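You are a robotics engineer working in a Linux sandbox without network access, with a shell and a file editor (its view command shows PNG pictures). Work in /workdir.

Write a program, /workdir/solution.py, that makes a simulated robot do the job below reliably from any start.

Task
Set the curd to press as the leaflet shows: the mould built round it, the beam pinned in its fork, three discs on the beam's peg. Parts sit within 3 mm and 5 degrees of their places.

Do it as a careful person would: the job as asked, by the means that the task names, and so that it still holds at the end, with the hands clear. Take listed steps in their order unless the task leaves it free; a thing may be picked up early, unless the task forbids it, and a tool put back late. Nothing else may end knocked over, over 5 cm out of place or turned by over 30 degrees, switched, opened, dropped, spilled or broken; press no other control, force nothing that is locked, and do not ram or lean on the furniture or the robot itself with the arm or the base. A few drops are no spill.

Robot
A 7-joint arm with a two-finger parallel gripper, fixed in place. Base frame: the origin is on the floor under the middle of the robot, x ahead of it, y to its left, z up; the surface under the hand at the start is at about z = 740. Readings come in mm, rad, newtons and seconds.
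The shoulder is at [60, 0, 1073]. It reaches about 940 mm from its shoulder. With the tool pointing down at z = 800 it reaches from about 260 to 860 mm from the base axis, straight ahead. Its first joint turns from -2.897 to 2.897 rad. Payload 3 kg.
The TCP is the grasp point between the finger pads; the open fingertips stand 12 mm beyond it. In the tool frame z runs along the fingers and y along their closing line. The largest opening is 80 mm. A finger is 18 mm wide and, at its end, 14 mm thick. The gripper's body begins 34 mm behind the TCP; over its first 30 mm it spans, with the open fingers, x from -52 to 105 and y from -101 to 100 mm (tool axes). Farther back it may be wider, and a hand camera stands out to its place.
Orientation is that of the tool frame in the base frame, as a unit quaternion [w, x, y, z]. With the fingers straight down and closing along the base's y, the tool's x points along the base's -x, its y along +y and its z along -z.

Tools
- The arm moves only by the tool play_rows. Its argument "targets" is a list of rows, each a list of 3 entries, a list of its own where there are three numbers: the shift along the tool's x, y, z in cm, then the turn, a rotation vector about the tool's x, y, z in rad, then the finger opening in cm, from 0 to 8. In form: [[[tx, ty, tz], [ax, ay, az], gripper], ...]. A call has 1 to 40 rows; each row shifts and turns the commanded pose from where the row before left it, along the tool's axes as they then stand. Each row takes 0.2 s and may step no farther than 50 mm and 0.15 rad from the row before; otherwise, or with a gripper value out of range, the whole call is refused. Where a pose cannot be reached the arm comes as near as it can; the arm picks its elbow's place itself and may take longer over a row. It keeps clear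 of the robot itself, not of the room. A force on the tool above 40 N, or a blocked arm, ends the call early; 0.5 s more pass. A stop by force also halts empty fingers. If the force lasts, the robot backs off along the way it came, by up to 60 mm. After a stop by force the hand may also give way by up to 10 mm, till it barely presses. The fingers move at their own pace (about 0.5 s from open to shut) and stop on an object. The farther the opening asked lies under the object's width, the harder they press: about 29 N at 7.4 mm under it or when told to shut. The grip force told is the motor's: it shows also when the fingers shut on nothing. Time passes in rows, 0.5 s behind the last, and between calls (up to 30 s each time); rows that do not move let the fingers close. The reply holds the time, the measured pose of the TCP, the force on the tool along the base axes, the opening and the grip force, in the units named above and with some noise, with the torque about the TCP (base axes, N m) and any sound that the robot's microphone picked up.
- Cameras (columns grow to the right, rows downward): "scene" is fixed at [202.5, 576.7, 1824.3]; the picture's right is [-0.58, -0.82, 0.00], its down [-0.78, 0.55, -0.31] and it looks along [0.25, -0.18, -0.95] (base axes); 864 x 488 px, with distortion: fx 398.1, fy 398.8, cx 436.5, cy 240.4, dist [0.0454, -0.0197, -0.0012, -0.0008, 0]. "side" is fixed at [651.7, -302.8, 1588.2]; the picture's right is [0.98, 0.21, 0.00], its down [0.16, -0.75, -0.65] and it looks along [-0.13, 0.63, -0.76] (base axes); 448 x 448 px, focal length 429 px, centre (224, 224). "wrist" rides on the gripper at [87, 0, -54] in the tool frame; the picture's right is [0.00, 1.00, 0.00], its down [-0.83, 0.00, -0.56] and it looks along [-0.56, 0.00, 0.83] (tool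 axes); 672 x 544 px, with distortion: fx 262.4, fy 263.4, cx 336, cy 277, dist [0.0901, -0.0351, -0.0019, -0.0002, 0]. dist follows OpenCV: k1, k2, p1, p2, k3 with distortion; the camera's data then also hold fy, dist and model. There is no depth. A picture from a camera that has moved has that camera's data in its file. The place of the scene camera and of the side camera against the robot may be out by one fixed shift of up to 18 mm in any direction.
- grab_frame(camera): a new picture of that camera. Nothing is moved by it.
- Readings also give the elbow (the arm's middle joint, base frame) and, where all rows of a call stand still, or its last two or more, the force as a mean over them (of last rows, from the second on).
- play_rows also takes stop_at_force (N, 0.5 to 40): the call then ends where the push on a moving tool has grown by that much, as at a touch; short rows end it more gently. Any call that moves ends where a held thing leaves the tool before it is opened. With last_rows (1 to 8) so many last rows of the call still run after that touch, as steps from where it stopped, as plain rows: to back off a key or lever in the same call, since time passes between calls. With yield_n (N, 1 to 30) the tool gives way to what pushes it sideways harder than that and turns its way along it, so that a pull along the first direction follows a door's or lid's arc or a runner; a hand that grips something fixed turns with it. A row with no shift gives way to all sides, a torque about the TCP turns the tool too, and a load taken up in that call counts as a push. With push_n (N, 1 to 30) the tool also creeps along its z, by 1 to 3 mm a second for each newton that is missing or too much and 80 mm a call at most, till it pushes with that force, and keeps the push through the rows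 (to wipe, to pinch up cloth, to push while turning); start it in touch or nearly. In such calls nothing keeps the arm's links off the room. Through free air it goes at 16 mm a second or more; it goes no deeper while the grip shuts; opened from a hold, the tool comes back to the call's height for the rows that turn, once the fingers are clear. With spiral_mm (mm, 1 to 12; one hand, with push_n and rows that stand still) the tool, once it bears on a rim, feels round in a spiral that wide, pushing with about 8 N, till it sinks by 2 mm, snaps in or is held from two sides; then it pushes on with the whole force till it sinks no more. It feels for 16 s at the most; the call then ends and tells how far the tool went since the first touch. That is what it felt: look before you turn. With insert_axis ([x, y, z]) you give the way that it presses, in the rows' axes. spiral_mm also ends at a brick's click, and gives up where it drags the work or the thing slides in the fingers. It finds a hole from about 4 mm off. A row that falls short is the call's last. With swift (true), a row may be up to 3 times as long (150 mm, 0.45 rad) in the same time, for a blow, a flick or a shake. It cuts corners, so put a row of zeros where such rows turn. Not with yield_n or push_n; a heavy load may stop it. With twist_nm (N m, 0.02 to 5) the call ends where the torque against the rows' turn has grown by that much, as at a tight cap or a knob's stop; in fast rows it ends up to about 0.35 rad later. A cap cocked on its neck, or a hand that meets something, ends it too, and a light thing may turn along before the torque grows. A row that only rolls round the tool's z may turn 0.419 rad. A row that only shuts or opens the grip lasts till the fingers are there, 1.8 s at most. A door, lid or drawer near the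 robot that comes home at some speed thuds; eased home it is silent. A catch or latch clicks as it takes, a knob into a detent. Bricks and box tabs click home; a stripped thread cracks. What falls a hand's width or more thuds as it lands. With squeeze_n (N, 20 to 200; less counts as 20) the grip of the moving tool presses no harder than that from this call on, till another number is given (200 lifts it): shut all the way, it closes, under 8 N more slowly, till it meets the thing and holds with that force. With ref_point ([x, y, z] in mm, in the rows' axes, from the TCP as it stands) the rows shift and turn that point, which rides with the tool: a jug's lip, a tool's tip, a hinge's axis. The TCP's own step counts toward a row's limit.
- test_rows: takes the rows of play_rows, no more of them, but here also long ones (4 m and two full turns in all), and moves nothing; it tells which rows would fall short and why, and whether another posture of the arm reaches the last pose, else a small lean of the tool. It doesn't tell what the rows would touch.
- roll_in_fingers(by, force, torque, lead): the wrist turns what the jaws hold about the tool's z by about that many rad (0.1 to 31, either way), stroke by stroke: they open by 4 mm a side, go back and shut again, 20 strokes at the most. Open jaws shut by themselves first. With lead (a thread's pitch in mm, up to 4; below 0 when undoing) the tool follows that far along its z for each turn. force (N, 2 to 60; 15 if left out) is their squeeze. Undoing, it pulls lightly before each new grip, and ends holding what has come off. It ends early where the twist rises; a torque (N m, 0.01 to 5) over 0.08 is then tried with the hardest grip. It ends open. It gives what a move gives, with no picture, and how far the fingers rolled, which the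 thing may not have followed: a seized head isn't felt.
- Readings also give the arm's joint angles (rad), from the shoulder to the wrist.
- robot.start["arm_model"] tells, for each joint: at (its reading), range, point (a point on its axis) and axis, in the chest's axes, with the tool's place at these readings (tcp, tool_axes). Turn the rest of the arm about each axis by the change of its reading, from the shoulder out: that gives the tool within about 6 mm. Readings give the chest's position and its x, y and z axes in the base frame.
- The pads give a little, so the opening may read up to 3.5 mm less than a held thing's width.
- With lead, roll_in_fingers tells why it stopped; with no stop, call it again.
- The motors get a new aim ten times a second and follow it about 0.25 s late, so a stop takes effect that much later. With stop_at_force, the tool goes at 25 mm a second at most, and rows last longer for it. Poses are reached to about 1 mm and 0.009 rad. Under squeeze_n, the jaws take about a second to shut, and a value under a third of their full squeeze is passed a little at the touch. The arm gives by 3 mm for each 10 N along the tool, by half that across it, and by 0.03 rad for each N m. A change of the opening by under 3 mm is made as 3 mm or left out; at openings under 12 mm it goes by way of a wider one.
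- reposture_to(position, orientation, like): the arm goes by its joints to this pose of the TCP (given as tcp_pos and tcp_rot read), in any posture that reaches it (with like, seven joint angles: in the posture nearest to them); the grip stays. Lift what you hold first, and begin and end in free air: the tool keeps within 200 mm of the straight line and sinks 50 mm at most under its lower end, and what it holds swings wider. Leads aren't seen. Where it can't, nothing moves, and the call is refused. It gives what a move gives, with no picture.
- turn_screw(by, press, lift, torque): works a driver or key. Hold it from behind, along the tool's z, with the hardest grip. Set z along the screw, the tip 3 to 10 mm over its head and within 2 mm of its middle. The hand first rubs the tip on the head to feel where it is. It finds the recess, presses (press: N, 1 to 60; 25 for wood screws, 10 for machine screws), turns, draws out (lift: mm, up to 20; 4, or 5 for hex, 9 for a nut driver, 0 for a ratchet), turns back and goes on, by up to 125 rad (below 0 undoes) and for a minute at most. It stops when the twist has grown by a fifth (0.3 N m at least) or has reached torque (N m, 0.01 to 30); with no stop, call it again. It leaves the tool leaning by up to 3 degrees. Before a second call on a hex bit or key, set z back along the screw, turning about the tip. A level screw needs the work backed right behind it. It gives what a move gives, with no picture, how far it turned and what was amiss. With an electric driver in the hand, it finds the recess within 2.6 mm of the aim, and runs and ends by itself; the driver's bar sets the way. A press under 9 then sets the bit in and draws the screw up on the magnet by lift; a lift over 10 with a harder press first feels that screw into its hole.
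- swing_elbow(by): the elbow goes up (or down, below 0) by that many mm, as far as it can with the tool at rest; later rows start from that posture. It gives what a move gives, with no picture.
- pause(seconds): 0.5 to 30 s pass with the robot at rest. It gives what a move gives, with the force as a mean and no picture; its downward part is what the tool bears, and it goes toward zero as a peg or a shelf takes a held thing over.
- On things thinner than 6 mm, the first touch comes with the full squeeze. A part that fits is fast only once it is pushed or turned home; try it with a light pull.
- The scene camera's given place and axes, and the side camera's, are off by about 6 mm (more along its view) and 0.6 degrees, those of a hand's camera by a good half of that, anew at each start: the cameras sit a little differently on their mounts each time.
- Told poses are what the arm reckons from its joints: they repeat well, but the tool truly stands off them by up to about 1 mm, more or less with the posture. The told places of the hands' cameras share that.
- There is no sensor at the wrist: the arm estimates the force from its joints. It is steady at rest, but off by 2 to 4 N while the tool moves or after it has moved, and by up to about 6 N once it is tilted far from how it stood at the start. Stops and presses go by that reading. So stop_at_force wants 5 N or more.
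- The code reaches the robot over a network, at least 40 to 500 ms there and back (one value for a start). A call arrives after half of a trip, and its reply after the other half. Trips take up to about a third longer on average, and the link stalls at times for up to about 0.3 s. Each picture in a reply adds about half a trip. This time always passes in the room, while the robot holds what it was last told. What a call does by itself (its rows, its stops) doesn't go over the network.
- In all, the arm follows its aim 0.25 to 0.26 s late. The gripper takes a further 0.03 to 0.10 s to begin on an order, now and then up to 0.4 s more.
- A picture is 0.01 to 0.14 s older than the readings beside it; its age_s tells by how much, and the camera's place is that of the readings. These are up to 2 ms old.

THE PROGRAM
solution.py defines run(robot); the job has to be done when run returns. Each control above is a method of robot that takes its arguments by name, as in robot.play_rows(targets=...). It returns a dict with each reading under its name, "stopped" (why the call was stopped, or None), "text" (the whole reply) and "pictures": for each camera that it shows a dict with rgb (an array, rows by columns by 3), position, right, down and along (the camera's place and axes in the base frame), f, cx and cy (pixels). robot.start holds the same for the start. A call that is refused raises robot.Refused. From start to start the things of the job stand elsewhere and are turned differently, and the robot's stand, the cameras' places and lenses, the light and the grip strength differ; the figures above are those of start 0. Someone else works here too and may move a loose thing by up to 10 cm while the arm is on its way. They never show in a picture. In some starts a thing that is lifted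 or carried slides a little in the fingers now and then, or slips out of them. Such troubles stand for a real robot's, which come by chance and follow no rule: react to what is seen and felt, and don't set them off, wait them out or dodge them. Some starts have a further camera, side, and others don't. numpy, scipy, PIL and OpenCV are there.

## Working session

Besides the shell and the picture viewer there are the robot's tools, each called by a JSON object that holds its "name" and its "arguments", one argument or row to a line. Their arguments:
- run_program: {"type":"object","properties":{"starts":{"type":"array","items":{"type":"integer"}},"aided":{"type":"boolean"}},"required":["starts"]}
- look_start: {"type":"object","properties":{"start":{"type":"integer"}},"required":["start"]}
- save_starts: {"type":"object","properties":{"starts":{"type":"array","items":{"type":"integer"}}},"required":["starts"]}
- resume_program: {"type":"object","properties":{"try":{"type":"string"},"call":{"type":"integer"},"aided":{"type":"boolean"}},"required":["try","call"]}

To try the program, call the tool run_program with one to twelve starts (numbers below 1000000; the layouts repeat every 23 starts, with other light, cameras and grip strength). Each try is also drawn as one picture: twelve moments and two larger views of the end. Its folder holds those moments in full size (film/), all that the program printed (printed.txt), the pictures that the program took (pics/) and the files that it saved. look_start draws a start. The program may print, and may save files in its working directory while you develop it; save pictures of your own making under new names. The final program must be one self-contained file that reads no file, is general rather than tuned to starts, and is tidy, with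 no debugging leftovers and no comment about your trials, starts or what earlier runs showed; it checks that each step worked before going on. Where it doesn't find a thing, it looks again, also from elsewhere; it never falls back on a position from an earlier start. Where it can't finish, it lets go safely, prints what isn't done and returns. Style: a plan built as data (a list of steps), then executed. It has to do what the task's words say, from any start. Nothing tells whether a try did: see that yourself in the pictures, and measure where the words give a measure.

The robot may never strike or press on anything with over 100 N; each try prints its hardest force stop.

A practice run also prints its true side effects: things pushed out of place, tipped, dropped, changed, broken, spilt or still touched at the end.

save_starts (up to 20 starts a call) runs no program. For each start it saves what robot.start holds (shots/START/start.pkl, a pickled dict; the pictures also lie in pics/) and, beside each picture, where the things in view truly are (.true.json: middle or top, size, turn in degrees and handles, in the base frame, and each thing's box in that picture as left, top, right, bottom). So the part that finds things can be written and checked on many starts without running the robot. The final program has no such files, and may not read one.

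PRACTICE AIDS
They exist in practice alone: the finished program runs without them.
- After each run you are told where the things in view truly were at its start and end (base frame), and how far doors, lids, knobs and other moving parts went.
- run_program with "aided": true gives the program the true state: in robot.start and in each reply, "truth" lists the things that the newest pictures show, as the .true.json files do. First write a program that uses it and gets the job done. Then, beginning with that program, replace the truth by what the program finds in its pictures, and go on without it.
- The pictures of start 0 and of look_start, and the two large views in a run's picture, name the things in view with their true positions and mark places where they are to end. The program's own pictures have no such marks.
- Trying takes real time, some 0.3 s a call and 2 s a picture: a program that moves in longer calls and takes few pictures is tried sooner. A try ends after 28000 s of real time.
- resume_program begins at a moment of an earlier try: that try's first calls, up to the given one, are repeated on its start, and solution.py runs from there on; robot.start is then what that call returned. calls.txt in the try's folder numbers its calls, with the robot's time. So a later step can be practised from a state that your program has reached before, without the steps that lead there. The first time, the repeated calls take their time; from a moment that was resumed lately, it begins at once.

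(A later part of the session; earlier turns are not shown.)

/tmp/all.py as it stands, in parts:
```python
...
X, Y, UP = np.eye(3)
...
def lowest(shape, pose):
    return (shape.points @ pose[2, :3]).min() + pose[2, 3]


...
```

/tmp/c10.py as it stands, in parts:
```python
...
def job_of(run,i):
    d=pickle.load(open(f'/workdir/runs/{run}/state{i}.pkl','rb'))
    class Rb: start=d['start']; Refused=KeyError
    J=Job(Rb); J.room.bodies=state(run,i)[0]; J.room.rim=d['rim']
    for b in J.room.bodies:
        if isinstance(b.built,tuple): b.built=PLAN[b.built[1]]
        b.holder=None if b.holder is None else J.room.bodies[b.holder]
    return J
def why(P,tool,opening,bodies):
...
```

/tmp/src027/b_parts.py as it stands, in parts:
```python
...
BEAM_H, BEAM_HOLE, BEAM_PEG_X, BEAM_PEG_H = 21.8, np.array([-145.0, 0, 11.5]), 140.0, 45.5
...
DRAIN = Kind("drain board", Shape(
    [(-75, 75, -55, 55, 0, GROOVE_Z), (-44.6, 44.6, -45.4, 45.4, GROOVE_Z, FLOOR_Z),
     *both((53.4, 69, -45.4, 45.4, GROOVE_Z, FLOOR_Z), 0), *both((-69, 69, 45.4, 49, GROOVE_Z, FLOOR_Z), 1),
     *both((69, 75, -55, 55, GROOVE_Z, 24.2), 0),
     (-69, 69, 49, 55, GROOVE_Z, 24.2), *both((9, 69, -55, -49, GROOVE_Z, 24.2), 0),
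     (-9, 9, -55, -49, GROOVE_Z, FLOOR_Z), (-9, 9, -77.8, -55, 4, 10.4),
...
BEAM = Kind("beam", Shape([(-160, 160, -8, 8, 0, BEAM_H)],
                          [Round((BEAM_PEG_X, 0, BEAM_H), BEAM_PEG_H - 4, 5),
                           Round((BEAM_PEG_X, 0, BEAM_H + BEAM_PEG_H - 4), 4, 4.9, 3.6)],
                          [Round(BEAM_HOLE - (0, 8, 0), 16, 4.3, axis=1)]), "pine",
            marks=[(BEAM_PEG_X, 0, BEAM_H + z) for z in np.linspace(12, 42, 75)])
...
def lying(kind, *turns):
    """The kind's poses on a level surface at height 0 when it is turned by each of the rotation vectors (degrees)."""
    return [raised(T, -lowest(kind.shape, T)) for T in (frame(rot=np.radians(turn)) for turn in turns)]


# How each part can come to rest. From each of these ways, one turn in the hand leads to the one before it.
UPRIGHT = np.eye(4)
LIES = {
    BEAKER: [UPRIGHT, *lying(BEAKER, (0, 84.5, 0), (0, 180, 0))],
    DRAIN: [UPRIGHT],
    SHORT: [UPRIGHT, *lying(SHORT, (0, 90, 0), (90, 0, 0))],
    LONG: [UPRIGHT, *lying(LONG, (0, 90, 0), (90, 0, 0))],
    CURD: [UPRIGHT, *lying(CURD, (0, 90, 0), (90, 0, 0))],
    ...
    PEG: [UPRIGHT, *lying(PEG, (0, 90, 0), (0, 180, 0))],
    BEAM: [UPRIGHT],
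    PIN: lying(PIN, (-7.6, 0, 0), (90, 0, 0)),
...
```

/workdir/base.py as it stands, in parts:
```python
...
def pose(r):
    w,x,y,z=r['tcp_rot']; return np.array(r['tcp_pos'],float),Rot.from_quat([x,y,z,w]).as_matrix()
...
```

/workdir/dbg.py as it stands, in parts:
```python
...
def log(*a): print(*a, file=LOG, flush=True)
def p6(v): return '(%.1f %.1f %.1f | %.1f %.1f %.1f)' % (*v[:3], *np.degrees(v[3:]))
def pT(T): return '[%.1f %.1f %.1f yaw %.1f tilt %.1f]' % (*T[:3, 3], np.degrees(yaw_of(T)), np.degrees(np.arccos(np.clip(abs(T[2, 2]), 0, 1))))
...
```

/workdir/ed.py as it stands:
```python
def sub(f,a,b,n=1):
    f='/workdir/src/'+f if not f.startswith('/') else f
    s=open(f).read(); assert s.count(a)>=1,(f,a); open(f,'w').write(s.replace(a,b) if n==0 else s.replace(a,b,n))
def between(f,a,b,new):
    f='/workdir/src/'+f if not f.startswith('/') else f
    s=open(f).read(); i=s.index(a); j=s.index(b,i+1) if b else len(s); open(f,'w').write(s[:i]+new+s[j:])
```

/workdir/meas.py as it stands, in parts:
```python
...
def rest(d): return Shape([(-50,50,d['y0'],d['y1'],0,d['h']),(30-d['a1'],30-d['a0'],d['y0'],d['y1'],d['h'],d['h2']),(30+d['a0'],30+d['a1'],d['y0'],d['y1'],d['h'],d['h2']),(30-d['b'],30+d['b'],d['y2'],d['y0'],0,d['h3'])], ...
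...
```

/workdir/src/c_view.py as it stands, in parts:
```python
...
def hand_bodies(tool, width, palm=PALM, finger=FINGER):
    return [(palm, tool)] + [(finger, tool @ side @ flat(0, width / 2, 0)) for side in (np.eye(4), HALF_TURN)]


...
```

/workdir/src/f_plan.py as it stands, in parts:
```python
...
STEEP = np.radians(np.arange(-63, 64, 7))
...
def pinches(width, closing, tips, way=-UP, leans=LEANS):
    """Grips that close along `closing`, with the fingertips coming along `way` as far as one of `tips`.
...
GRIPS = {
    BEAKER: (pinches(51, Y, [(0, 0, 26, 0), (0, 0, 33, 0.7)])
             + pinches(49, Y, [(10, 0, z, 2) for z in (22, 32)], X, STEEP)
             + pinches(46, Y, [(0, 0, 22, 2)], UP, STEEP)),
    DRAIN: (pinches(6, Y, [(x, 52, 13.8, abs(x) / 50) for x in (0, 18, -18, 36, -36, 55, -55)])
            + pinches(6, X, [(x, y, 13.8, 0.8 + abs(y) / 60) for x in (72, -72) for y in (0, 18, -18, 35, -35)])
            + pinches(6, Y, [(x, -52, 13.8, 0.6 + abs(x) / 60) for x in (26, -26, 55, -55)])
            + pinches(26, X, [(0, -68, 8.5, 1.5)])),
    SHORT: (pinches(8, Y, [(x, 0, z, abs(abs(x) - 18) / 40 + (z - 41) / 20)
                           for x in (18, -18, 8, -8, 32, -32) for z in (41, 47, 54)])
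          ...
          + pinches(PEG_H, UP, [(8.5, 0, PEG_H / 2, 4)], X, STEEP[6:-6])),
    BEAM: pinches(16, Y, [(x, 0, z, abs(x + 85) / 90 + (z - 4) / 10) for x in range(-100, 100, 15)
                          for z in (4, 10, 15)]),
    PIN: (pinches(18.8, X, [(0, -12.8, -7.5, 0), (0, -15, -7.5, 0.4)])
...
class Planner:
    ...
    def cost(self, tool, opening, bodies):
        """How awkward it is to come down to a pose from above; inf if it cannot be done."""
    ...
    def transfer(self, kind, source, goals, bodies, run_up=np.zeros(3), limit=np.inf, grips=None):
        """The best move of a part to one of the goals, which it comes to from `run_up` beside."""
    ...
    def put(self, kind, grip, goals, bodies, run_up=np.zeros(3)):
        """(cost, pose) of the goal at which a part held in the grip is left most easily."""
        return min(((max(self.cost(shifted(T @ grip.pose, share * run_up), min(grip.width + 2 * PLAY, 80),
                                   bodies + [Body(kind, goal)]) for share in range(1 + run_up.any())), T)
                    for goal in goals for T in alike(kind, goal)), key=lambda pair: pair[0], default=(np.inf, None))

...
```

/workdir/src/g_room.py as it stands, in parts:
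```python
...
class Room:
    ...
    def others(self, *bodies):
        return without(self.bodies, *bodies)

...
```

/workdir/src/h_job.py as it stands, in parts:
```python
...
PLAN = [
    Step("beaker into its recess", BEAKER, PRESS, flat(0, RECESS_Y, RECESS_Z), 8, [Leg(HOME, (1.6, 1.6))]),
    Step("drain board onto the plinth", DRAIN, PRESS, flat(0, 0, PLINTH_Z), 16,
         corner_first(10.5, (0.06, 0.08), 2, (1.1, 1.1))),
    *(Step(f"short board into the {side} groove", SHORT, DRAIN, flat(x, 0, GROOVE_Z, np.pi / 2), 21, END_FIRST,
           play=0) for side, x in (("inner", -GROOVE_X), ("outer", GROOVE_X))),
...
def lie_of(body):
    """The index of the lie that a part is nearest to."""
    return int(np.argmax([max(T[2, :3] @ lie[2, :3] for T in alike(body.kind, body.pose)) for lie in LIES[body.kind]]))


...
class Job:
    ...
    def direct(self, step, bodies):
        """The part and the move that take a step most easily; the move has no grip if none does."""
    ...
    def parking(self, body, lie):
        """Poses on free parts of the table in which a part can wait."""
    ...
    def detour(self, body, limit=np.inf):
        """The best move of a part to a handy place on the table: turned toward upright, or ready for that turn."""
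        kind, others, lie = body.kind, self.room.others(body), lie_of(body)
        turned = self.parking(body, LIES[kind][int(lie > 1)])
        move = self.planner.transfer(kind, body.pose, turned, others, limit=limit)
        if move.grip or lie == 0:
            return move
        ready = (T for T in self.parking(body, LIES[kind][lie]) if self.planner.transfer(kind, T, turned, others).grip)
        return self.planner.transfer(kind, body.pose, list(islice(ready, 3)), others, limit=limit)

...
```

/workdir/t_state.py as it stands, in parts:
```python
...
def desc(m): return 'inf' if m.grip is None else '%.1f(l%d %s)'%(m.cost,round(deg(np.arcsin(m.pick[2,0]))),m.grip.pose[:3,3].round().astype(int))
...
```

```bash
cd /workdir; grep -A1 "^STEP 1 " runs/030_start97/log.txt | cut -c1-100; sed -n '/^STEP 9 /,/^STEP 10/p' runs/027_start61/log.txt | grep "TRUTH press beam\|TROUBLE\|fallen\|direct" | head -12; cat > /tmp/e.py <<'E'
from ed import *
sub('b_parts.py','    DRAIN: [UPRIGHT],','    DRAIN: [UPRIGHT, *lying(DRAIN, (-90, 0, 0), (180, 0, 0))],')
sub('b_parts.py','    BEAM: [UPRIGHT],','    BEAM: [UPRIGHT, *lying(BEAM, (90, 0, 0), (-90, 0, 0))],')
sub('b_parts.py','# How each part can come to rest. From each of these ways, one turn in the hand leads to the one before it.','# How each part can come to rest. From each of these ways, one turn in the hand leads to an earlier one.')
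sub('f_plan.py','''            + pinches(26, X, [(0, -68, 8.5, 1.5)])),''','''            + pinches(26, X, [(0, -68, 8.5, 1.5)])
            + pinches(26, X, [(0, -57.5, z, 3) for z in (6, 18)], Y, STEEP)),''')
sub('f_plan.py','''    BEAM: pinches(16, Y, [(x, 0, z, abs(x + 85) / 90 + (z - 4) / 10) for x in range(-100, 100, 15)
                          for z in (4, 10, 15)]),''','''    BEAM: (pinches(16, Y, [(x, 0, z, abs(x + 85) / 90 + (z - 4) / 10) for x in range(-100, 100, 15)
                           for z in (4, 10, 15)])
           + pinches(10, X, [(BEAM_PEG_X, 6.5, BEAM_H + 24, 4)], Y, STEEP)
           + pinches(10, X, [(BEAM_PEG_X, -6.5, BEAM_H + 24, 4)], -Y, STEEP)),''')
between('h_job.py','        turned = self.parking(body, LIES[kind][int(lie > 1)])','        ready = ','''        for earlier in LIES[kind][:max(lie, 1)]:
            turned = self.parking(body, earlier)
            move = self.planner.transfer(kind, body.pose, turned, others, limit=limit)
            if move.grip or lie == 0:
                return move
''')
E
PYTHONPATH=. python3 /tmp/e.py; sed -n '/def detour/,/def in_the_way/p' src/h_job.py; cat > /tmp/q.py <<'E'
import sys; sys.path.insert(0,'/tmp')
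from c10 import *
for run in ('030_start95','030_start92'):
  J=job_of(run,1); R=J.room; P=J.planner
  b=[x for x in R.bodies if x.kind is DRAIN][0]
  for lie in (1,2):
    t=time.time(); m=P.transfer(DRAIN,b.pose,J.parking(b,LIES[DRAIN][lie]),R.others(b)); print('to',lie,desc(m),'%.0fs'%(time.time()-t),m.grip and m.goal[:3,3].round())
    if not m.grip: break
    b.pose=m.goal
  for _ in range(2):
    t=time.time(); print(' lie',lie_of(b),'direct',desc(J.direct(PLAN[1],R.bodies)[1])); m=J.detour(b); print(' detour',desc(m),'%.0fs'%(time.time()-t))
    if not m.grip: break
    b.pose=m.goal
  J=job_of(run,9); R=J.room; P=J.planner
  b=[x for x in R.bodies if x.kind is BEAM][0]; p0=b.pose
  print('parking',len(J.parking(b,UPRIGHT)))
  for lie in (1,2):
    b.pose=p0@LIES[BEAM][lie]; t=time.time()
    print(' beam lie',lie_of(b),'direct',desc(J.direct(PLAN[9],R.bodies)[1]),'detour',desc(J.detour(b)),'%.0fs'%(time.time()-t))
E
./py /tmp/q.py
```

```text
STEP 1 drain board onto the plinth after call 168
 direct cost 4.0 grip [  0.   -68.    21.71] lean 8 open 36.0
 direct cost 0.2 grip [-100.      0.     17.21] lean 8 open 26.0
    TRUTH press beam [307.0, 238.0, 869.0] -93.0 0
 TROUBLE it slipped out of the fingers
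 >fallen beam 
 <fallen 0.86 [306.3 238.8 740.0 yaw -92.8 tilt 0.0]
 direct cost 0.2 grip [-100.      0.     17.21] lean 8 open 26.0
    TRUTH press beam [480.0, 240.0, 1008.0] -90.0 0
    TRUTH press beam [480.0, 240.0, 988.0] -90.0 0
    TRUTH press beam [481.0, 240.0, 948.0] -90.0 0
    def detour(self, body, limit=np.inf):
        """The best move of a part to a handy place on the table: turned toward upright, or ready for that turn."""
        kind, others, lie = body.kind, self.room.others(body), lie_of(body)
        for earlier in LIES[kind][:max(lie, 1)]:
            turned = self.parking(body, earlier)
            move = self.planner.transfer(kind, body.pose, turned, others, limit=limit)
            if move.grip or lie == 0:
                return move
        ready = (T for T in self.parking(body, LIES[kind][lie]) if self.planner.transfer(kind, T, turned, others).grip)
        return self.planner.transfer(kind, body.pose, list(islice(ready, 3)), others, limit=limit)

    def in_the_way(self):
to 1 5.4(l-24 r11 [ 72 -18  29]) 3s [ 750. -183.  795.]
to 2 5.9(l63 r0 [  0 -71   6]) 1s [ 865. -276.  764.]
 lie 2 direct inf
 detour 5.8(l-27 r0 [  0 -71   6]) 1s
 lie 1 direct 5.6(l65 r0 [-72 -35  29])
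 detour 4.7(l65 r0 [-72 -35  29]) 2s
parking 24
 beam lie 1 direct inf detour 8.4(l14 r0 [140   7  46]) 3s
 beam lie 2 direct inf detour inf 3s
to 1 4.8(l-25 r0 [-72   0  29]) 2s [773.   0. 795.]
to 2 5.8(l63 r0 [  0 -71   6]) 1s [233. 879. 764.]
 lie 2 direct inf
 detour 5.8(l-27 r0 [  0 -71   6]) 1s
 lie 1 direct 4.0(l65 r0 [72  0 29])
 detour 5.2(l65 r0 [ 72 -35  29]) 2s
parking 36
 beam lie 1 direct inf detour inf 4s
 beam lie 2 direct inf detour inf 3s
```

```bash
cd /workdir; cat > /tmp/q.py <<'E'
import sys; sys.path.insert(0,'/tmp')
from c10 import *
for run in ('030_start92',):
  J=job_of(run,9); R=J.room; P=J.planner
  b=[x for x in R.bodies if x.kind is BEAM][0]; p0=b.pose; O=R.others(b)
  for lie in (1,2):
    b.pose=p0@LIES[BEAM][lie]; print('lie',lie,b.pose[:3,2].round(2),b.pose[:3,3].round())
    for g in GRIPS[BEAM]:
        t=b.pose@g.pose
        if g.width==10 and t[2,2]<-0.3 and t[:3,2]@b.pose[:3,2]<-0.2:
            c=P.cost(t,20,O+[b]); pc=P.put(BEAM,g,J.parking(b,UPRIGHT),O)[0] if np.isfinite(c) else -1
            print('%.0f'%deg(np.arccos(-t[2,2])),'%.1f %.1f'%(c,pc),why(P,t,20,O+[b]),'low %.1f'%(lowest(*hand_bodies(t,20)[0])-740))
E
./py /tmp/q.py
```

```text
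lie 1 [-0.79 -0.61  0.  ] [389. 357. 748.]
14 inf -1.0 palm 30 beaker; f1 5 beam; f2 5 beam; may True; strain 0.14 link 91; above 0.59 low 43.9
21 inf -1.0 palm 30 beaker; f1 5 beam; f2 5 beam; may True; strain 0.66 link 89; above None low 39.6
28 inf -1.0 palm 28 beam; f1 5 beam; f2 5 beam; may True; above 0.52 low 31.9
35 inf -1.0 palm 26 beam; f1 5 beam; f2 5 beam; may True; above 0.96 low 23.9
42 inf -1.0 palm 23 beam; f1 5 beam; f2 5 beam; may True; above None low 15.5
49 inf -1.0 palm 21 beam; f1 5 beam; f2 5 beam; may True; above None low 6.9
56 inf -1.0 palm 19 beam; f1 5 beam; f2 5 beam; may True; above None low -1.8
63 inf -1.0 palm 17 beam; f1 5 beam; f2 5 beam; may True; above None low -10.4
63 inf -1.0 palm 17 beam; f1 5 beam; f2 5 beam; may True; above None low -60.7
56 inf -1.0 palm 19 beam; f1 5 beam; f2 5 beam; may True; above None low -48.2
49 inf -1.0 palm 21 beam; f1 5 beam; f2 5 beam; may True; above None low -34.9
42 inf -1.0 palm 23 beam; f1 5 beam; f2 5 beam; may True; above None low -21.1
35 inf -1.0 palm 26 beam; f1 5 beam; f2 5 beam; may True; above 0.96 low -6.9
28 inf -1.0 palm 28 beam; f1 5 beam; f2 5 beam; may True; above 0.52 low 7.4
21 inf -1.0 palm 30 beaker; f1 5 beam; f2 5 beam; may True; strain 0.66 link 89; above 0.63 low 21.6
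14 1.0 inf palm 30 beaker; f1 5 beam; f2 5 beam; may True; strain 0.14 link 91; above 0.29 low 35.5
lie 2 [ 0.79  0.61 -0.  ] [389. 357. 748.]
63 inf -1.0 palm -23 short board; f1 2 press; f2 -6 press; may True; strain 0.47 link -32; above 0.20 low -60.8
56 inf -1.0 palm -23 drain board; f1 2 press; f2 -7 press; may True; strain 0.03 link -32; above 0.03 low -48.2
49 inf -1.0 palm -23 short board; f1 2 press; f2 -6 press; may True; strain 0.03 link -18; above 0.03 low -35.0
42 inf -1.0 palm -23 short board; f1 2 press; f2 -6 press; may True; strain 0.03 link -7; above 0.03 low -21.1
35 inf -1.0 palm -23 short board; f1 2 press; f2 -6 press; may True; strain 0.03 link -8; above 0.02 low -7.0
28 inf -1.0 palm -23 short board; f1 2 press; f2 -7 press; may True; strain 0.02 link -2; above 0.02 low 7.3
21 inf -1.0 palm -11 short board; f1 2 press; f2 -7 press; may True; strain 0.02 link 8; above 0.02 low 21.5
14 inf -1.0 palm -6 beaker; f1 2 press; f2 -7 press; may True; strain 0.02 link 19; above 0.01 low 35.4
14 inf -1.0 palm -6 beaker; f1 -7 press; f2 2 press; may True; strain 0.02 link 19; above 0.01 low 43.8
21 inf -1.0 palm -11 short board; f1 -7 press; f2 2 press; may True; strain 0.02 link 8; above 0.02 low 39.5
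28 inf -1.0 palm -23 short board; f1 -7 press; f2 2 press; may True; strain 0.02 link -2; above 0.02 low 31.9
35 inf -1.0 palm -23 short board; f1 -6 press; f2 2 press; may True; strain 0.03 link -8; above 0.02 low 23.8
42 inf -1.0 palm -23 short board; f1 -6 press; f2 2 press; may True; strain 0.03 link -7; above 0.03 low 15.5
49 inf -1.0 palm -23 short board; f1 -6 press; f2 2 press; may True; strain 0.03 link -18; above 0.03 low 6.9
56 inf -1.0 palm -23 drain board; f1 -7 press; f2 2 press; may True; strain 0.03 link -32; above 0.03 low -1.8
63 inf -1.0 palm -23 short board; f1 -6 press; f2 2 press; may True; strain 0.47 link -32; above 0.20 low -10.5
```

```bash
cd /workdir; cat > /tmp/e.py <<'E'
from ed import *
sub('f_plan.py','''           + pinches(10, X, [(BEAM_PEG_X, 6.5, BEAM_H + 24, 4)], Y, STEEP)
           + pinches(10, X, [(BEAM_PEG_X, -6.5, BEAM_H + 24, 4)], -Y, STEEP)),''','''           + [grip for side in (1, -1) for grip in
              pinches(BEAM_H, UP, [(x, 5 * side, BEAM_H / 2, 2 + abs(x) / 60) for x in range(-90, 91, 30)], side * Y)
              + pinches(10, X, [(BEAM_PEG_X, 6.5 * side, BEAM_H + 24, 4)], side * Y, STEEP)]),''')
E
PYTHONPATH=. python3 /tmp/e.py; cat > /tmp/q.py <<'E'
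import sys; sys.path.insert(0,'/tmp')
from c10 import *
for run in sys.argv[1:]:
  J=job_of(run,9); R=J.room; P=J.planner
  b=[x for x in R.bodies if x.kind is BEAM][0]; p0=b.pose
  for lie in (1,2):
    b.pose=p0@LIES[BEAM][lie]; t=time.time(); o=[]
    for k in range(4):
        m=J.direct(PLAN[9],R.bodies)[1]
        if m.grip and (m.cost<6 or k): o.append('direct '+desc(m)); break
        m=J.detour(b); o.append('detour '+desc(m))
        if not m.grip: break
        b.pose=m.goal; o.append('lie %d at %s'%(lie_of(b),b.pose[:2,3].round()))
    print(run,lie,o,'%.0fs'%(time.time()-t),flush=True)
E
./py /tmp/q.py 030_start92 030_start93 030_start95 030_start97 & ./py /tmp/q.py 030_start98 030_start102 030_start103 030_start114; wait
```

```text
030_start98 1 ['detour inf'] 4s
030_start92 1 ['detour inf'] 5s
030_start98 2 ['detour inf'] 3s
030_start102 1 ['detour inf'] 2s
030_start92 2 ['detour inf'] 5s
030_start102 2 ['detour inf'] 2s
030_start93 1 ['detour 8.0(l-21 r0 [140   8  46])', 'lie 0 at [400. 732.]', 'direct 1.8(l16 r0 [20  0 18])'] 2s
030_start103 1 ['detour inf'] 3s
030_start103 2 ['detour inf'] 3s
030_start114 1 ['detour inf'] 4s
030_start93 2 ['detour inf'] 9s
030_start114 2 ['detour inf'] 5s
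030_start95 1 ['detour 8.4(l14 r0 [140   7  46])', 'lie 1 at [749. 583.]', 'direct 5.4(l-21 r0 [140   8  46])'] 7s
030_start95 2 ['detour inf'] 7s
030_start97 1 ['detour 7.0(l-14 r0 [140   7  46])', 'lie 1 at [389. 880.]', 'detour 8.8(l49 r0 [140   9  46])', 'lie 0 at [355. 895.]', 'detour 6.4(l-41 r0 [140   9  46])', 'lie 0 at [355. 895.]', 'detour 6.4(l-41 r0 [140   9  46])', 'lie 0 at [355. 895.]'] 6s
030_start97 2 ['detour inf'] 4s
```

```bash
cd /workdir; ls; wc -l src/*.py
```

```text
base.py
build.sh
cam.py
collect.py
cstat.py
dbg.py
dev.py
ed.py
hset.py
leaf.py
lg.sh
log.txt
meas.pkl
meas.py
meas2.pkl
meas2.py
mk.sh
mont.py
pics
py
runs
shots
solution.py
src
start0
t_find.py
t_map.py
t_plan.py
t_seq.py
t_state.py
t_stops.py
tr.py
traces.py
v
   237 src/a_geo.py
   125 src/b_parts.py
   274 src/c_view.py
   286 src/d_find.py
   210 src/e_arm.py
   278 src/f_plan.py
   234 src/g_room.py
   537 src/h_job.py
  2181 total
```

```bash
cd /workdir; cat src/a_geo.py src/b_parts.py
```

```text
from contextlib import suppress
from itertools import islice, product

import cv2
import numpy as np
from scipy.spatial import cKDTree
from scipy.spatial.transform import Rotation

# ---------------------------------------------------------------- poses (4 x 4 matrices, mm and rad)

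X, Y, UP = np.eye(3)


def unit(v):
    v = np.asarray(v, float)
    return v / np.maximum(np.linalg.norm(v, axis=-1, keepdims=True), 1e-12)


def wrap(angle, period=2 * np.pi):
    return (angle + period / 2) % period - period / 2


def frame(pos=(0, 0, 0), rot=(0, 0, 0)):
    """Pose from a position and a rotation vector or matrix."""
    T = np.eye(4)
    rot = np.asarray(rot, float)
    T[:3, :3] = rot if rot.ndim == 2 else cv2.Rodrigues(rot)[0]
    T[:3, 3] = pos
    return T


def flat(x, y, z, yaw=0.0):
    return frame((x, y, z), (0, 0, yaw))


def inv(T):
    return frame(-T[:3, :3].T @ T[:3, 3], T[:3, :3].T)


def apply(T, points):
    return np.asarray(points, float) @ T[:3, :3].T + T[:3, 3]


def rotvec(R):
    return Rotation.from_matrix(R[:3, :3]).as_rotvec()


def yaw_of(T):
    return np.arctan2(T[1, 0] - T[0, 1], T[0, 0] + T[1, 1])


def shifted(T, by):
    return frame(T[:3, 3] + by, T[:3, :3])


def raised(T, dz):
    return shifted(T, (0, 0, dz))


def nudged(T, step):
    """T moved by step[:3] and turned about its own origin by step[3:], both in the outer axes."""
    return frame(T[:3, 3] + step[:3], frame(rot=step[3:])[:3, :3] @ T[:3, :3])


def offset(T, ref):
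    """The step by which ref has to be nudged to become T."""
    return np.r_[T[:3, 3] - ref[:3, 3], rotvec(T[:3, :3] @ ref[:3, :3].T)]


# ---------------------------------------------------------------- shapes


class Round:
    """A cylinder or cone from `foot` along a coordinate axis."""

    def __init__(self, foot, length, radius, top_radius=None, axis=2):
        self.foot, self.length = np.array(foot, float), length
        self.radii = (radius, radius if top_radius is None else top_radius)
        self.axis, self.u, self.v = np.roll(np.eye(3), -axis, 0)

    def depth(self, P):
        """Signed distance, below zero inside."""
        d = P - self.foot
        h = d @ self.axis
        radius = np.interp(h, (0, self.length), self.radii)
        return outside(np.stack([np.hypot(d @ self.u, d @ self.v) - radius,
                                 np.abs(h - self.length / 2) - self.length / 2], -1))

    def rims(self):
        """Points, tangents and two cross directions of both end circles."""
        for h, radius in zip((0, self.length), self.radii):
            a = np.linspace(0, 2 * np.pi, int(np.clip(round(radius / 2) * 6, 24, 72)), endpoint=False)
            out = np.outer(np.cos(a), self.u) + np.outer(np.sin(a), self.v)
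            yield self.foot + h * self.axis + radius * out, np.cross(self.axis, out), out, self.axis + 0 * out

    def outline(self, eye):
        """Points and tangents of the two side lines seen from `eye`."""
        d = eye - self.foot
        radius, slope = self.radii[0], (self.radii[1] - self.radii[0]) / self.length
        ratio = (radius + slope * (d @ self.axis)) / max(np.hypot(d @ self.u, d @ self.v), 1e-6)
        h = np.linspace(0.1, 0.9, int(self.length / 2.5) + 2) * self.length
        for side in (-1, 1) if abs(ratio) < 1 else ():
            a = np.arctan2(d @ self.v, d @ self.u) + side * np.arccos(ratio)
            out = np.cos(a) * self.u + np.sin(a) * self.v
            line = self.axis + slope * out
            yield self.foot + radius * out + np.outer(h, line), unit(line) + 0 * h[:, None]

    def entry(self, eye, rays, shrink):
        """Where each ray enters and leaves, in ray lengths."""
        e = eye - self.foot
        eu, ev, eh = e @ self.u, e @ self.v, e @ self.axis
        du, dv, dh = rays @ self.u, rays @ self.v, rays @ self.axis + 1e-9
        a, b = du * du + dv * dv + 1e-9, eu * du + ev * dv
        disc = b * b - a * (eu * eu + ev * ev - (min(self.radii) - shrink) ** 2)
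        root = np.sqrt(np.maximum(disc, 0))
        h0, h1 = (shrink - eh) / dh, (self.length - shrink - eh) / dh
        return (np.maximum((-b - root) / a, np.minimum(h0, h1)),
                np.where(disc > 0, np.minimum((root - b) / a, np.maximum(h0, h1)), -np.inf))


def outside(q):
    return np.linalg.norm(np.maximum(q, 0), axis=-1) + np.minimum(q.max(-1), 0)


class Shape:
    """Boxes (x0, x1, y0, y1, z0, z1) and rounds, less round holes."""

    def __init__(self, boxes=(), rounds=(), holes=(), spacing=3.0):
        spans = np.sort(np.array(boxes, float).reshape(-1, 3, 2), 2)
        self.lo, self.hi = spans[:, :, 0], spans[:, :, 1]
        self.rounds, self.holes, self.spacing = list(rounds), list(holes), spacing
        lines = list(self.lines())
        P, tangent, u, v = (np.vstack(part) for part in zip(*lines))
        line = np.concatenate([np.full(len(found[0]), i) for i, found in enumerate(lines)])
        filled = sum(self.depth(P + 0.2 * (a * u + b * v)) < 0 for a in (-1, 1) for b in (-1, 1))
        sharp = filled % 2 == 1
        self.points, self.tangents, self.line = P[sharp], tangent[sharp], line[sharp]
        self.convex = filled[sharp] == 1
        self.bounds = np.array([P.min(0), P.max(0)])
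        self.centre = self.bounds.mean(0)
        self.radius = np.linalg.norm(P - self.centre, axis=1).max()

    def lines(self):
        for lo, hi in zip(self.lo, self.hi):
            for k in range(3):
                along, u, v = np.roll(np.eye(3), -k, 0)
                n = max(2, int(round((hi[k] - lo[k]) / self.spacing)))
                steps = (np.arange(n)[:, None] + 0.5) / n * along
                for corner in (0 * u, u, v, u + v):
                    yield lo + (steps + corner) * (hi - lo), along + 0 * steps, u + 0 * steps, v + 0 * steps
        for piece in self.rounds + self.holes:
            yield from piece.rims()

    def depth(self, P, solid=False):
        """Signed distance of points from the surface, below zero inside; `solid` fills the holes."""
        d = np.full(len(P), np.inf)
        if len(self.lo):
            d = outside(np.abs(P[:, None] - (self.lo + self.hi) / 2) - (self.hi - self.lo) / 2).min(1)
        for piece in self.rounds:
            d = np.minimum(d, piece.depth(P))
        for hole in () if solid else self.holes:
            d = np.maximum(d, -hole.depth(P))
        return d

    def edges(self, eye):
        """Points, tangents, line numbers and convexity of all creases and of the outlines seen from `eye`."""
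        parts = [(self.points, self.tangents, self.line, self.convex)]
        for piece in self.rounds:
            for P, tangent in piece.outline(eye):
                parts.append((P, tangent, np.full(len(P), 1000 + len(parts)), np.ones(len(P), bool)))
        return [np.concatenate(part) for part in zip(*parts)]

    def hit(self, eye, rays, shrink=0.0):
        """How many ray lengths from `eye` each ray meets the shape; inf where it misses."""
        first = np.full(len(rays), np.inf)
        aim = self.centre - eye
        near = np.flatnonzero((unit(rays) @ aim) ** 2 > aim @ aim - self.radius ** 2)
        rays, spans = rays[near], []
        for lo, hi in zip(self.lo + shrink, self.hi - shrink):
            a, b = (lo - eye)[:, None] / (rays.T + 1e-9), (hi - eye)[:, None] / (rays.T + 1e-9)
            spans.append((np.minimum(a, b).max(0), np.maximum(a, b).min(0)))
        spans += [piece.entry(eye, rays, shrink) for piece in self.rounds]
        for enter, leave in spans:
            first[near] = np.minimum(first[near], np.where((enter < leave) & (enter > 0), enter, np.inf))
        return first


class Cushion(Shape):
    """A box with rounded edges, which shows nothing but its outline."""

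    def __init__(self, box, rounding):
        super().__init__([box])
        inward = np.tile((rounding, -rounding), 3)
        self.rounding, self.core, self.body = rounding, Shape([box + inward]), Shape([box + 0.3 * inward])

    def edges(self, eye):
        core = self.core
        out = unit(np.cross(core.tangents, core.points - eye))
        P = core.points + self.rounding * out * np.sign((out * (core.points - core.centre)).sum(1))[:, None]
        on_outline = core.depth(P) > 0.999 * self.rounding
        return P[on_outline], core.tangents[on_outline], core.line[on_outline], core.convex[on_outline]

    def hit(self, eye, rays, shrink=0.0):
        return self.body.hit(eye, rays, shrink)


class Group:
    """Several shapes that keep their places to each other, in the frame `pose`."""

    def __init__(self, bodies, pose):
        self.parts = [(shape, inv(pose) @ T) for shape, T in bodies]

    def edges(self, eye):
        found = []
        for i, (shape, T) in enumerate(self.parts):
            P, tangents, line, convex = shape.edges(apply(inv(T), eye))
            found.append((apply(T, P), tangents @ T[:3, :3].T, line + 2000 * i, convex))
        return [np.concatenate(part) for part in zip(*found)]

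    def hit(self, eye, rays, shrink=0.0):
        return np.min([shape.hit(apply(inv(T), eye), rays @ T[:3, :3], shrink) for shape, T in self.parts], 0)


def gap(shape, pose, other, other_pose, far):
    """The least distance between two shapes, below zero if they overlap; at most `far`."""
    apart = pose[:3, :3] @ shape.centre + pose[:3, 3] - other_pose[:3, :3] @ other.centre - other_pose[:3, 3]
    if apart @ apart > (shape.radius + other.radius + far) ** 2:
        return far
    T = inv(other_pose) @ pose
    for a, b, into in ((shape, other, T), (other, shape, inv(T))):
        P = apply(into, a.points)
        P = P[((P > b.bounds[0] - far) & (P < b.bounds[1] + far)).all(1)]
        if len(P):
            far = min(far, b.depth(P, solid=True).min())
    return far


# ---------------------------------------------------------------- the kit
# The press's frame has its origin on the table under the middle of the plinth, x from the post toward
# the discs and y away from the beaker. A part's frame is turned as the part lies in the finished press.


def both(box, axis):
    """A box and its mirror image."""
    mirror = list(box)
    mirror[2 * axis], mirror[2 * axis + 1] = -box[2 * axis + 1], -box[2 * axis]
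    return [box, tuple(mirror)]


class Kind:
    """A sort of thing. It looks the same after 1 / `symmetry` of a turn (None: any). The `patch` has its colour,
    and so have the `marks`: points in a small piece that tells one end from the other."""

    def __init__(self, name, shape, colour, symmetry=1, patch=None, marks=()):
        self.name, self.shape, self.colour, self.patch = name, shape, colour, patch or shape
        self.round, self.symmetry = symmetry is None, symmetry or 1
        low, high = self.patch.bounds
        P = np.random.default_rng(0).uniform(low, high, (4000, 3))
        self.core = np.vstack([P[self.patch.depth(P, solid=True) < -1][:150], *marks])


TABLE_Z = 740.0
PLINTH_Z, RECESS_Y, RECESS_Z = 56.0, -93.6, 6.0
HINGE = np.array([-160.2, 0, 184.3])
FORK_HALF, FORK_TOP = 20.3, 203.0
GROOVE_X, GROOVE_Z, FLOOR_Z, SLOT_Y = 49.0, 5.5, 12.4, 32.0
CURD_H, LID_H, SPIGOT_H, PEG_H, DISC_H = 44.0, 30.0, 12.5, 42.3, 12.0
BEAM_H, BEAM_HOLE, BEAM_PEG_X, BEAM_PEG_H = 21.8, np.array([-145.0, 0, 11.5]), 140.0, 45.5
PIN_SHANK = 45.0
RACK_SLOTS, RACK_FLOOR = (-57, -19, 19, 57), 6.0
CRADLE, REST_HOLE = flat(30, -23.3, 22), np.array([-25.0, 0, 18.0])

PRESS = Kind("press", Shape(
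    [(-189.8, 100, -125, 70, 0, 13.8), (-81.8, 81.8, -61.8, 61.8, 13.8, PLINTH_Z),
     *both((76, 81.8, -61.8, 61.8, PLINTH_Z, 62.4), 0), (-76, 76, 56, 61.8, PLINTH_Z, 62.4),
     *both((20.5, 76, -61.8, -56, PLINTH_Z, 62.4), 0), (-178, -142.3, -FORK_HALF, FORK_HALF, 13.8, 172.5),
     *both((-178, -142.3, 8.7, FORK_HALF, 172.5, FORK_TOP), 1)],
    [Round((x, y, 13.8), 0.6, 3.8) for x in (-178, 90) for y in (-113, 58)],
    [Round((0, RECESS_Y, RECESS_Z), 13.8 - RECESS_Z, 23.7),
     Round(HINGE - (0, FORK_HALF, 0), 2 * FORK_HALF, 4.2, axis=1)], spacing=4.0), "wood")
BEAKER = Kind("beaker", Shape([], [Round((0, 0, 0), 44, 21.8, 26)], [Round((0, 0, 3), 41, 19.8, 23.5)]), "blue", None)
DRAIN = Kind("drain board", Shape(
    [(-75, 75, -55, 55, 0, GROOVE_Z), (-44.6, 44.6, -45.4, 45.4, GROOVE_Z, FLOOR_Z),
     *both((53.4, 69, -45.4, 45.4, GROOVE_Z, FLOOR_Z), 0), *both((-69, 69, 45.4, 49, GROOVE_Z, FLOOR_Z), 1),
     *both((69, 75, -55, 55, GROOVE_Z, 24.2), 0),
     (-69, 69, 49, 55, GROOVE_Z, 24.2), *both((9, 69, -55, -49, GROOVE_Z, 24.2), 0),
     (-9, 9, -55, -49, GROOVE_Z, FLOOR_Z), (-9, 9, -77.8, -55, 4, 10.4),
     *both((9, 13, -77.8, -55, 4, 18.3), 0)]), "pine")
SHORT = Kind("short board", Shape(
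    [(-45, 45, -4, 4, 0, 35.8), (-27.45, 27.45, -4, 4, 35.8, 66.2), *both((36.55, 45, -4, 4, 35.8, 66.2), 0)],
    spacing=2.0), "brown", 2)
LONG = Kind("long board", Shape(
    [(-63, 63, -4, 4, 30, 59.3), (-44.5, 44.5, -4, 4, 0, 30), *both((53.5, 63, -4, 4, 0, 30), 0)],
    spacing=2.0), "pine", 2)
CURD = Kind("curd", Cushion((-41.9, 41.9, -25, 25, 0.2, 43.3), 5.6), "cloth", 2)
LID = Kind("pressing board", Shape([(-44, 44, -27, 27, 0, 12)], [Round((0, 0, 12), LID_H - 12, 14)],
                                   [Round((0, 0, 16), LID_H - 16, 7.2)]), "pine", 2)
PEG = Kind("pressing peg", Shape([], [Round((0, 0, 0), SPIGOT_H, 5.8),
                                      Round((0, 0, SPIGOT_H), PEG_H - SPIGOT_H, 10.8)]), "brown", None)
BEAM = Kind("beam", Shape([(-160, 160, -8, 8, 0, BEAM_H)],
                          [Round((BEAM_PEG_X, 0, BEAM_H), BEAM_PEG_H - 4, 5),
                           Round((BEAM_PEG_X, 0, BEAM_H + BEAM_PEG_H - 4), 4, 4.9, 3.6)],
                          [Round(BEAM_HOLE - (0, 8, 0), 16, 4.3, axis=1)]), "pine",
            marks=[(BEAM_PEG_X, 0, BEAM_H + z) for z in np.linspace(12, 42, 75)])
KNOB = [Round((0, -19.2, 0), 2.2, 7.8, 9.5, axis=1), Round((0, -17, 0), 15.9, 9.5, axis=1)]
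PIN = Kind("hinge pin", Shape([], [*KNOB, Round((0, -1.1, 0), PIN_SHANK - 1.9, 3.7, axis=1),
                                   Round((0, PIN_SHANK - 3, 0), 3, 3.6, 2.0, axis=1)]), "red", patch=Shape([], KNOB))
DISC = Kind("disc", Shape([], [Round((0, 0, 0), DISC_H, 25.9)], [Round((0, 0, 0), DISC_H, 6)]), "iron", None)
RACK = Kind("board rack", Shape(
    [(-72, 72, -71.4, 71.4, 0, RACK_FLOOR), *both((64.3, 72, -71.4, 71.4, RACK_FLOOR, 19.3), 0),
     (-64.3, 64.3, -14.1, 14.1, RACK_FLOOR, 19.3), *both((-64.3, 64.3, 23.9, 52.1, RACK_FLOOR, 19.3), 1),
     *both((-64.3, 64.3, 61.9, 71.4, RACK_FLOOR, 19.3), 1)], spacing=4.0), "wood", 2)
REST = Kind("pin rest", Shape(
    [(-50, 50, -22, 22, 0, 17.8), (21.2, 25.1, -22, 22, 17.8, 23.7), (34.9, 38.8, -22, 22, 17.8, 23.7),
     (25.3, 34.7, -43.7, -22, 0, 12.7)], [], [Round(REST_HOLE - (0, 0, 13), 12.8, 8)]), "brown")
LEAFLET = Kind("leaflet", Shape([(-211, 211, 0, 3, 0, 300)], spacing=10.0), "paper")
LEAFLET_LEAN = frame((0, 0, 3), (-0.52, 0, 0))
CONTENTS = {RACK: [(kind, flat(0, y, RACK_FLOOR)) for kind, y in zip((SHORT, SHORT, LONG, LONG), RACK_SLOTS)],
            REST: [(PIN, CRADLE)]}


def lowest(shape, pose):
    return (shape.points @ pose[2, :3]).min() + pose[2, 3]


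def lying(kind, *turns):
    """The kind's poses on a level surface at height 0 when it is turned by each of the rotation vectors (degrees)."""
    return [raised(T, -lowest(kind.shape, T)) for T in (frame(rot=np.radians(turn)) for turn in turns)]


# How each part can come to rest. From each of these ways, one turn in the hand leads to an earlier one.
UPRIGHT = np.eye(4)
LIES = {
    BEAKER: [UPRIGHT, *lying(BEAKER, (0, 84.5, 0), (0, 180, 0))],
    DRAIN: [UPRIGHT, *lying(DRAIN, (-90, 0, 0), (180, 0, 0))],
    SHORT: [UPRIGHT, *lying(SHORT, (0, 90, 0), (90, 0, 0))],
    LONG: [UPRIGHT, *lying(LONG, (0, 90, 0), (90, 0, 0))],
    CURD: [UPRIGHT, *lying(CURD, (0, 90, 0), (90, 0, 0))],
    LID: [UPRIGHT, *lying(LID, (0, 90, 0), (0, 180, 0))],
    PEG: [UPRIGHT, *lying(PEG, (0, 90, 0), (0, 180, 0))],
    BEAM: [UPRIGHT, *lying(BEAM, (90, 0, 0), (-90, 0, 0))],
    PIN: lying(PIN, (-7.6, 0, 0), (90, 0, 0)),
    DISC: [UPRIGHT, *lying(DISC, (0, 90, 0))],
}


class Body:
    """A thing in the room with its believed pose. `built` is the step that has brought it to its `goal`,
    `holder` the thing that it stands in, and `parked` tells that it has been put aside."""

    def __init__(self, kind, pose, built=None, holder=None):
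        self.kind, self.shape, self.pose, self.goal = kind, kind.shape, pose, pose
        self.built, self.holder, self.parked = built, holder, False

    def __iter__(self):
        return iter((self.shape, self.pose))

    @property
    def middle(self):
        return apply(self.pose, self.shape.centre)
```

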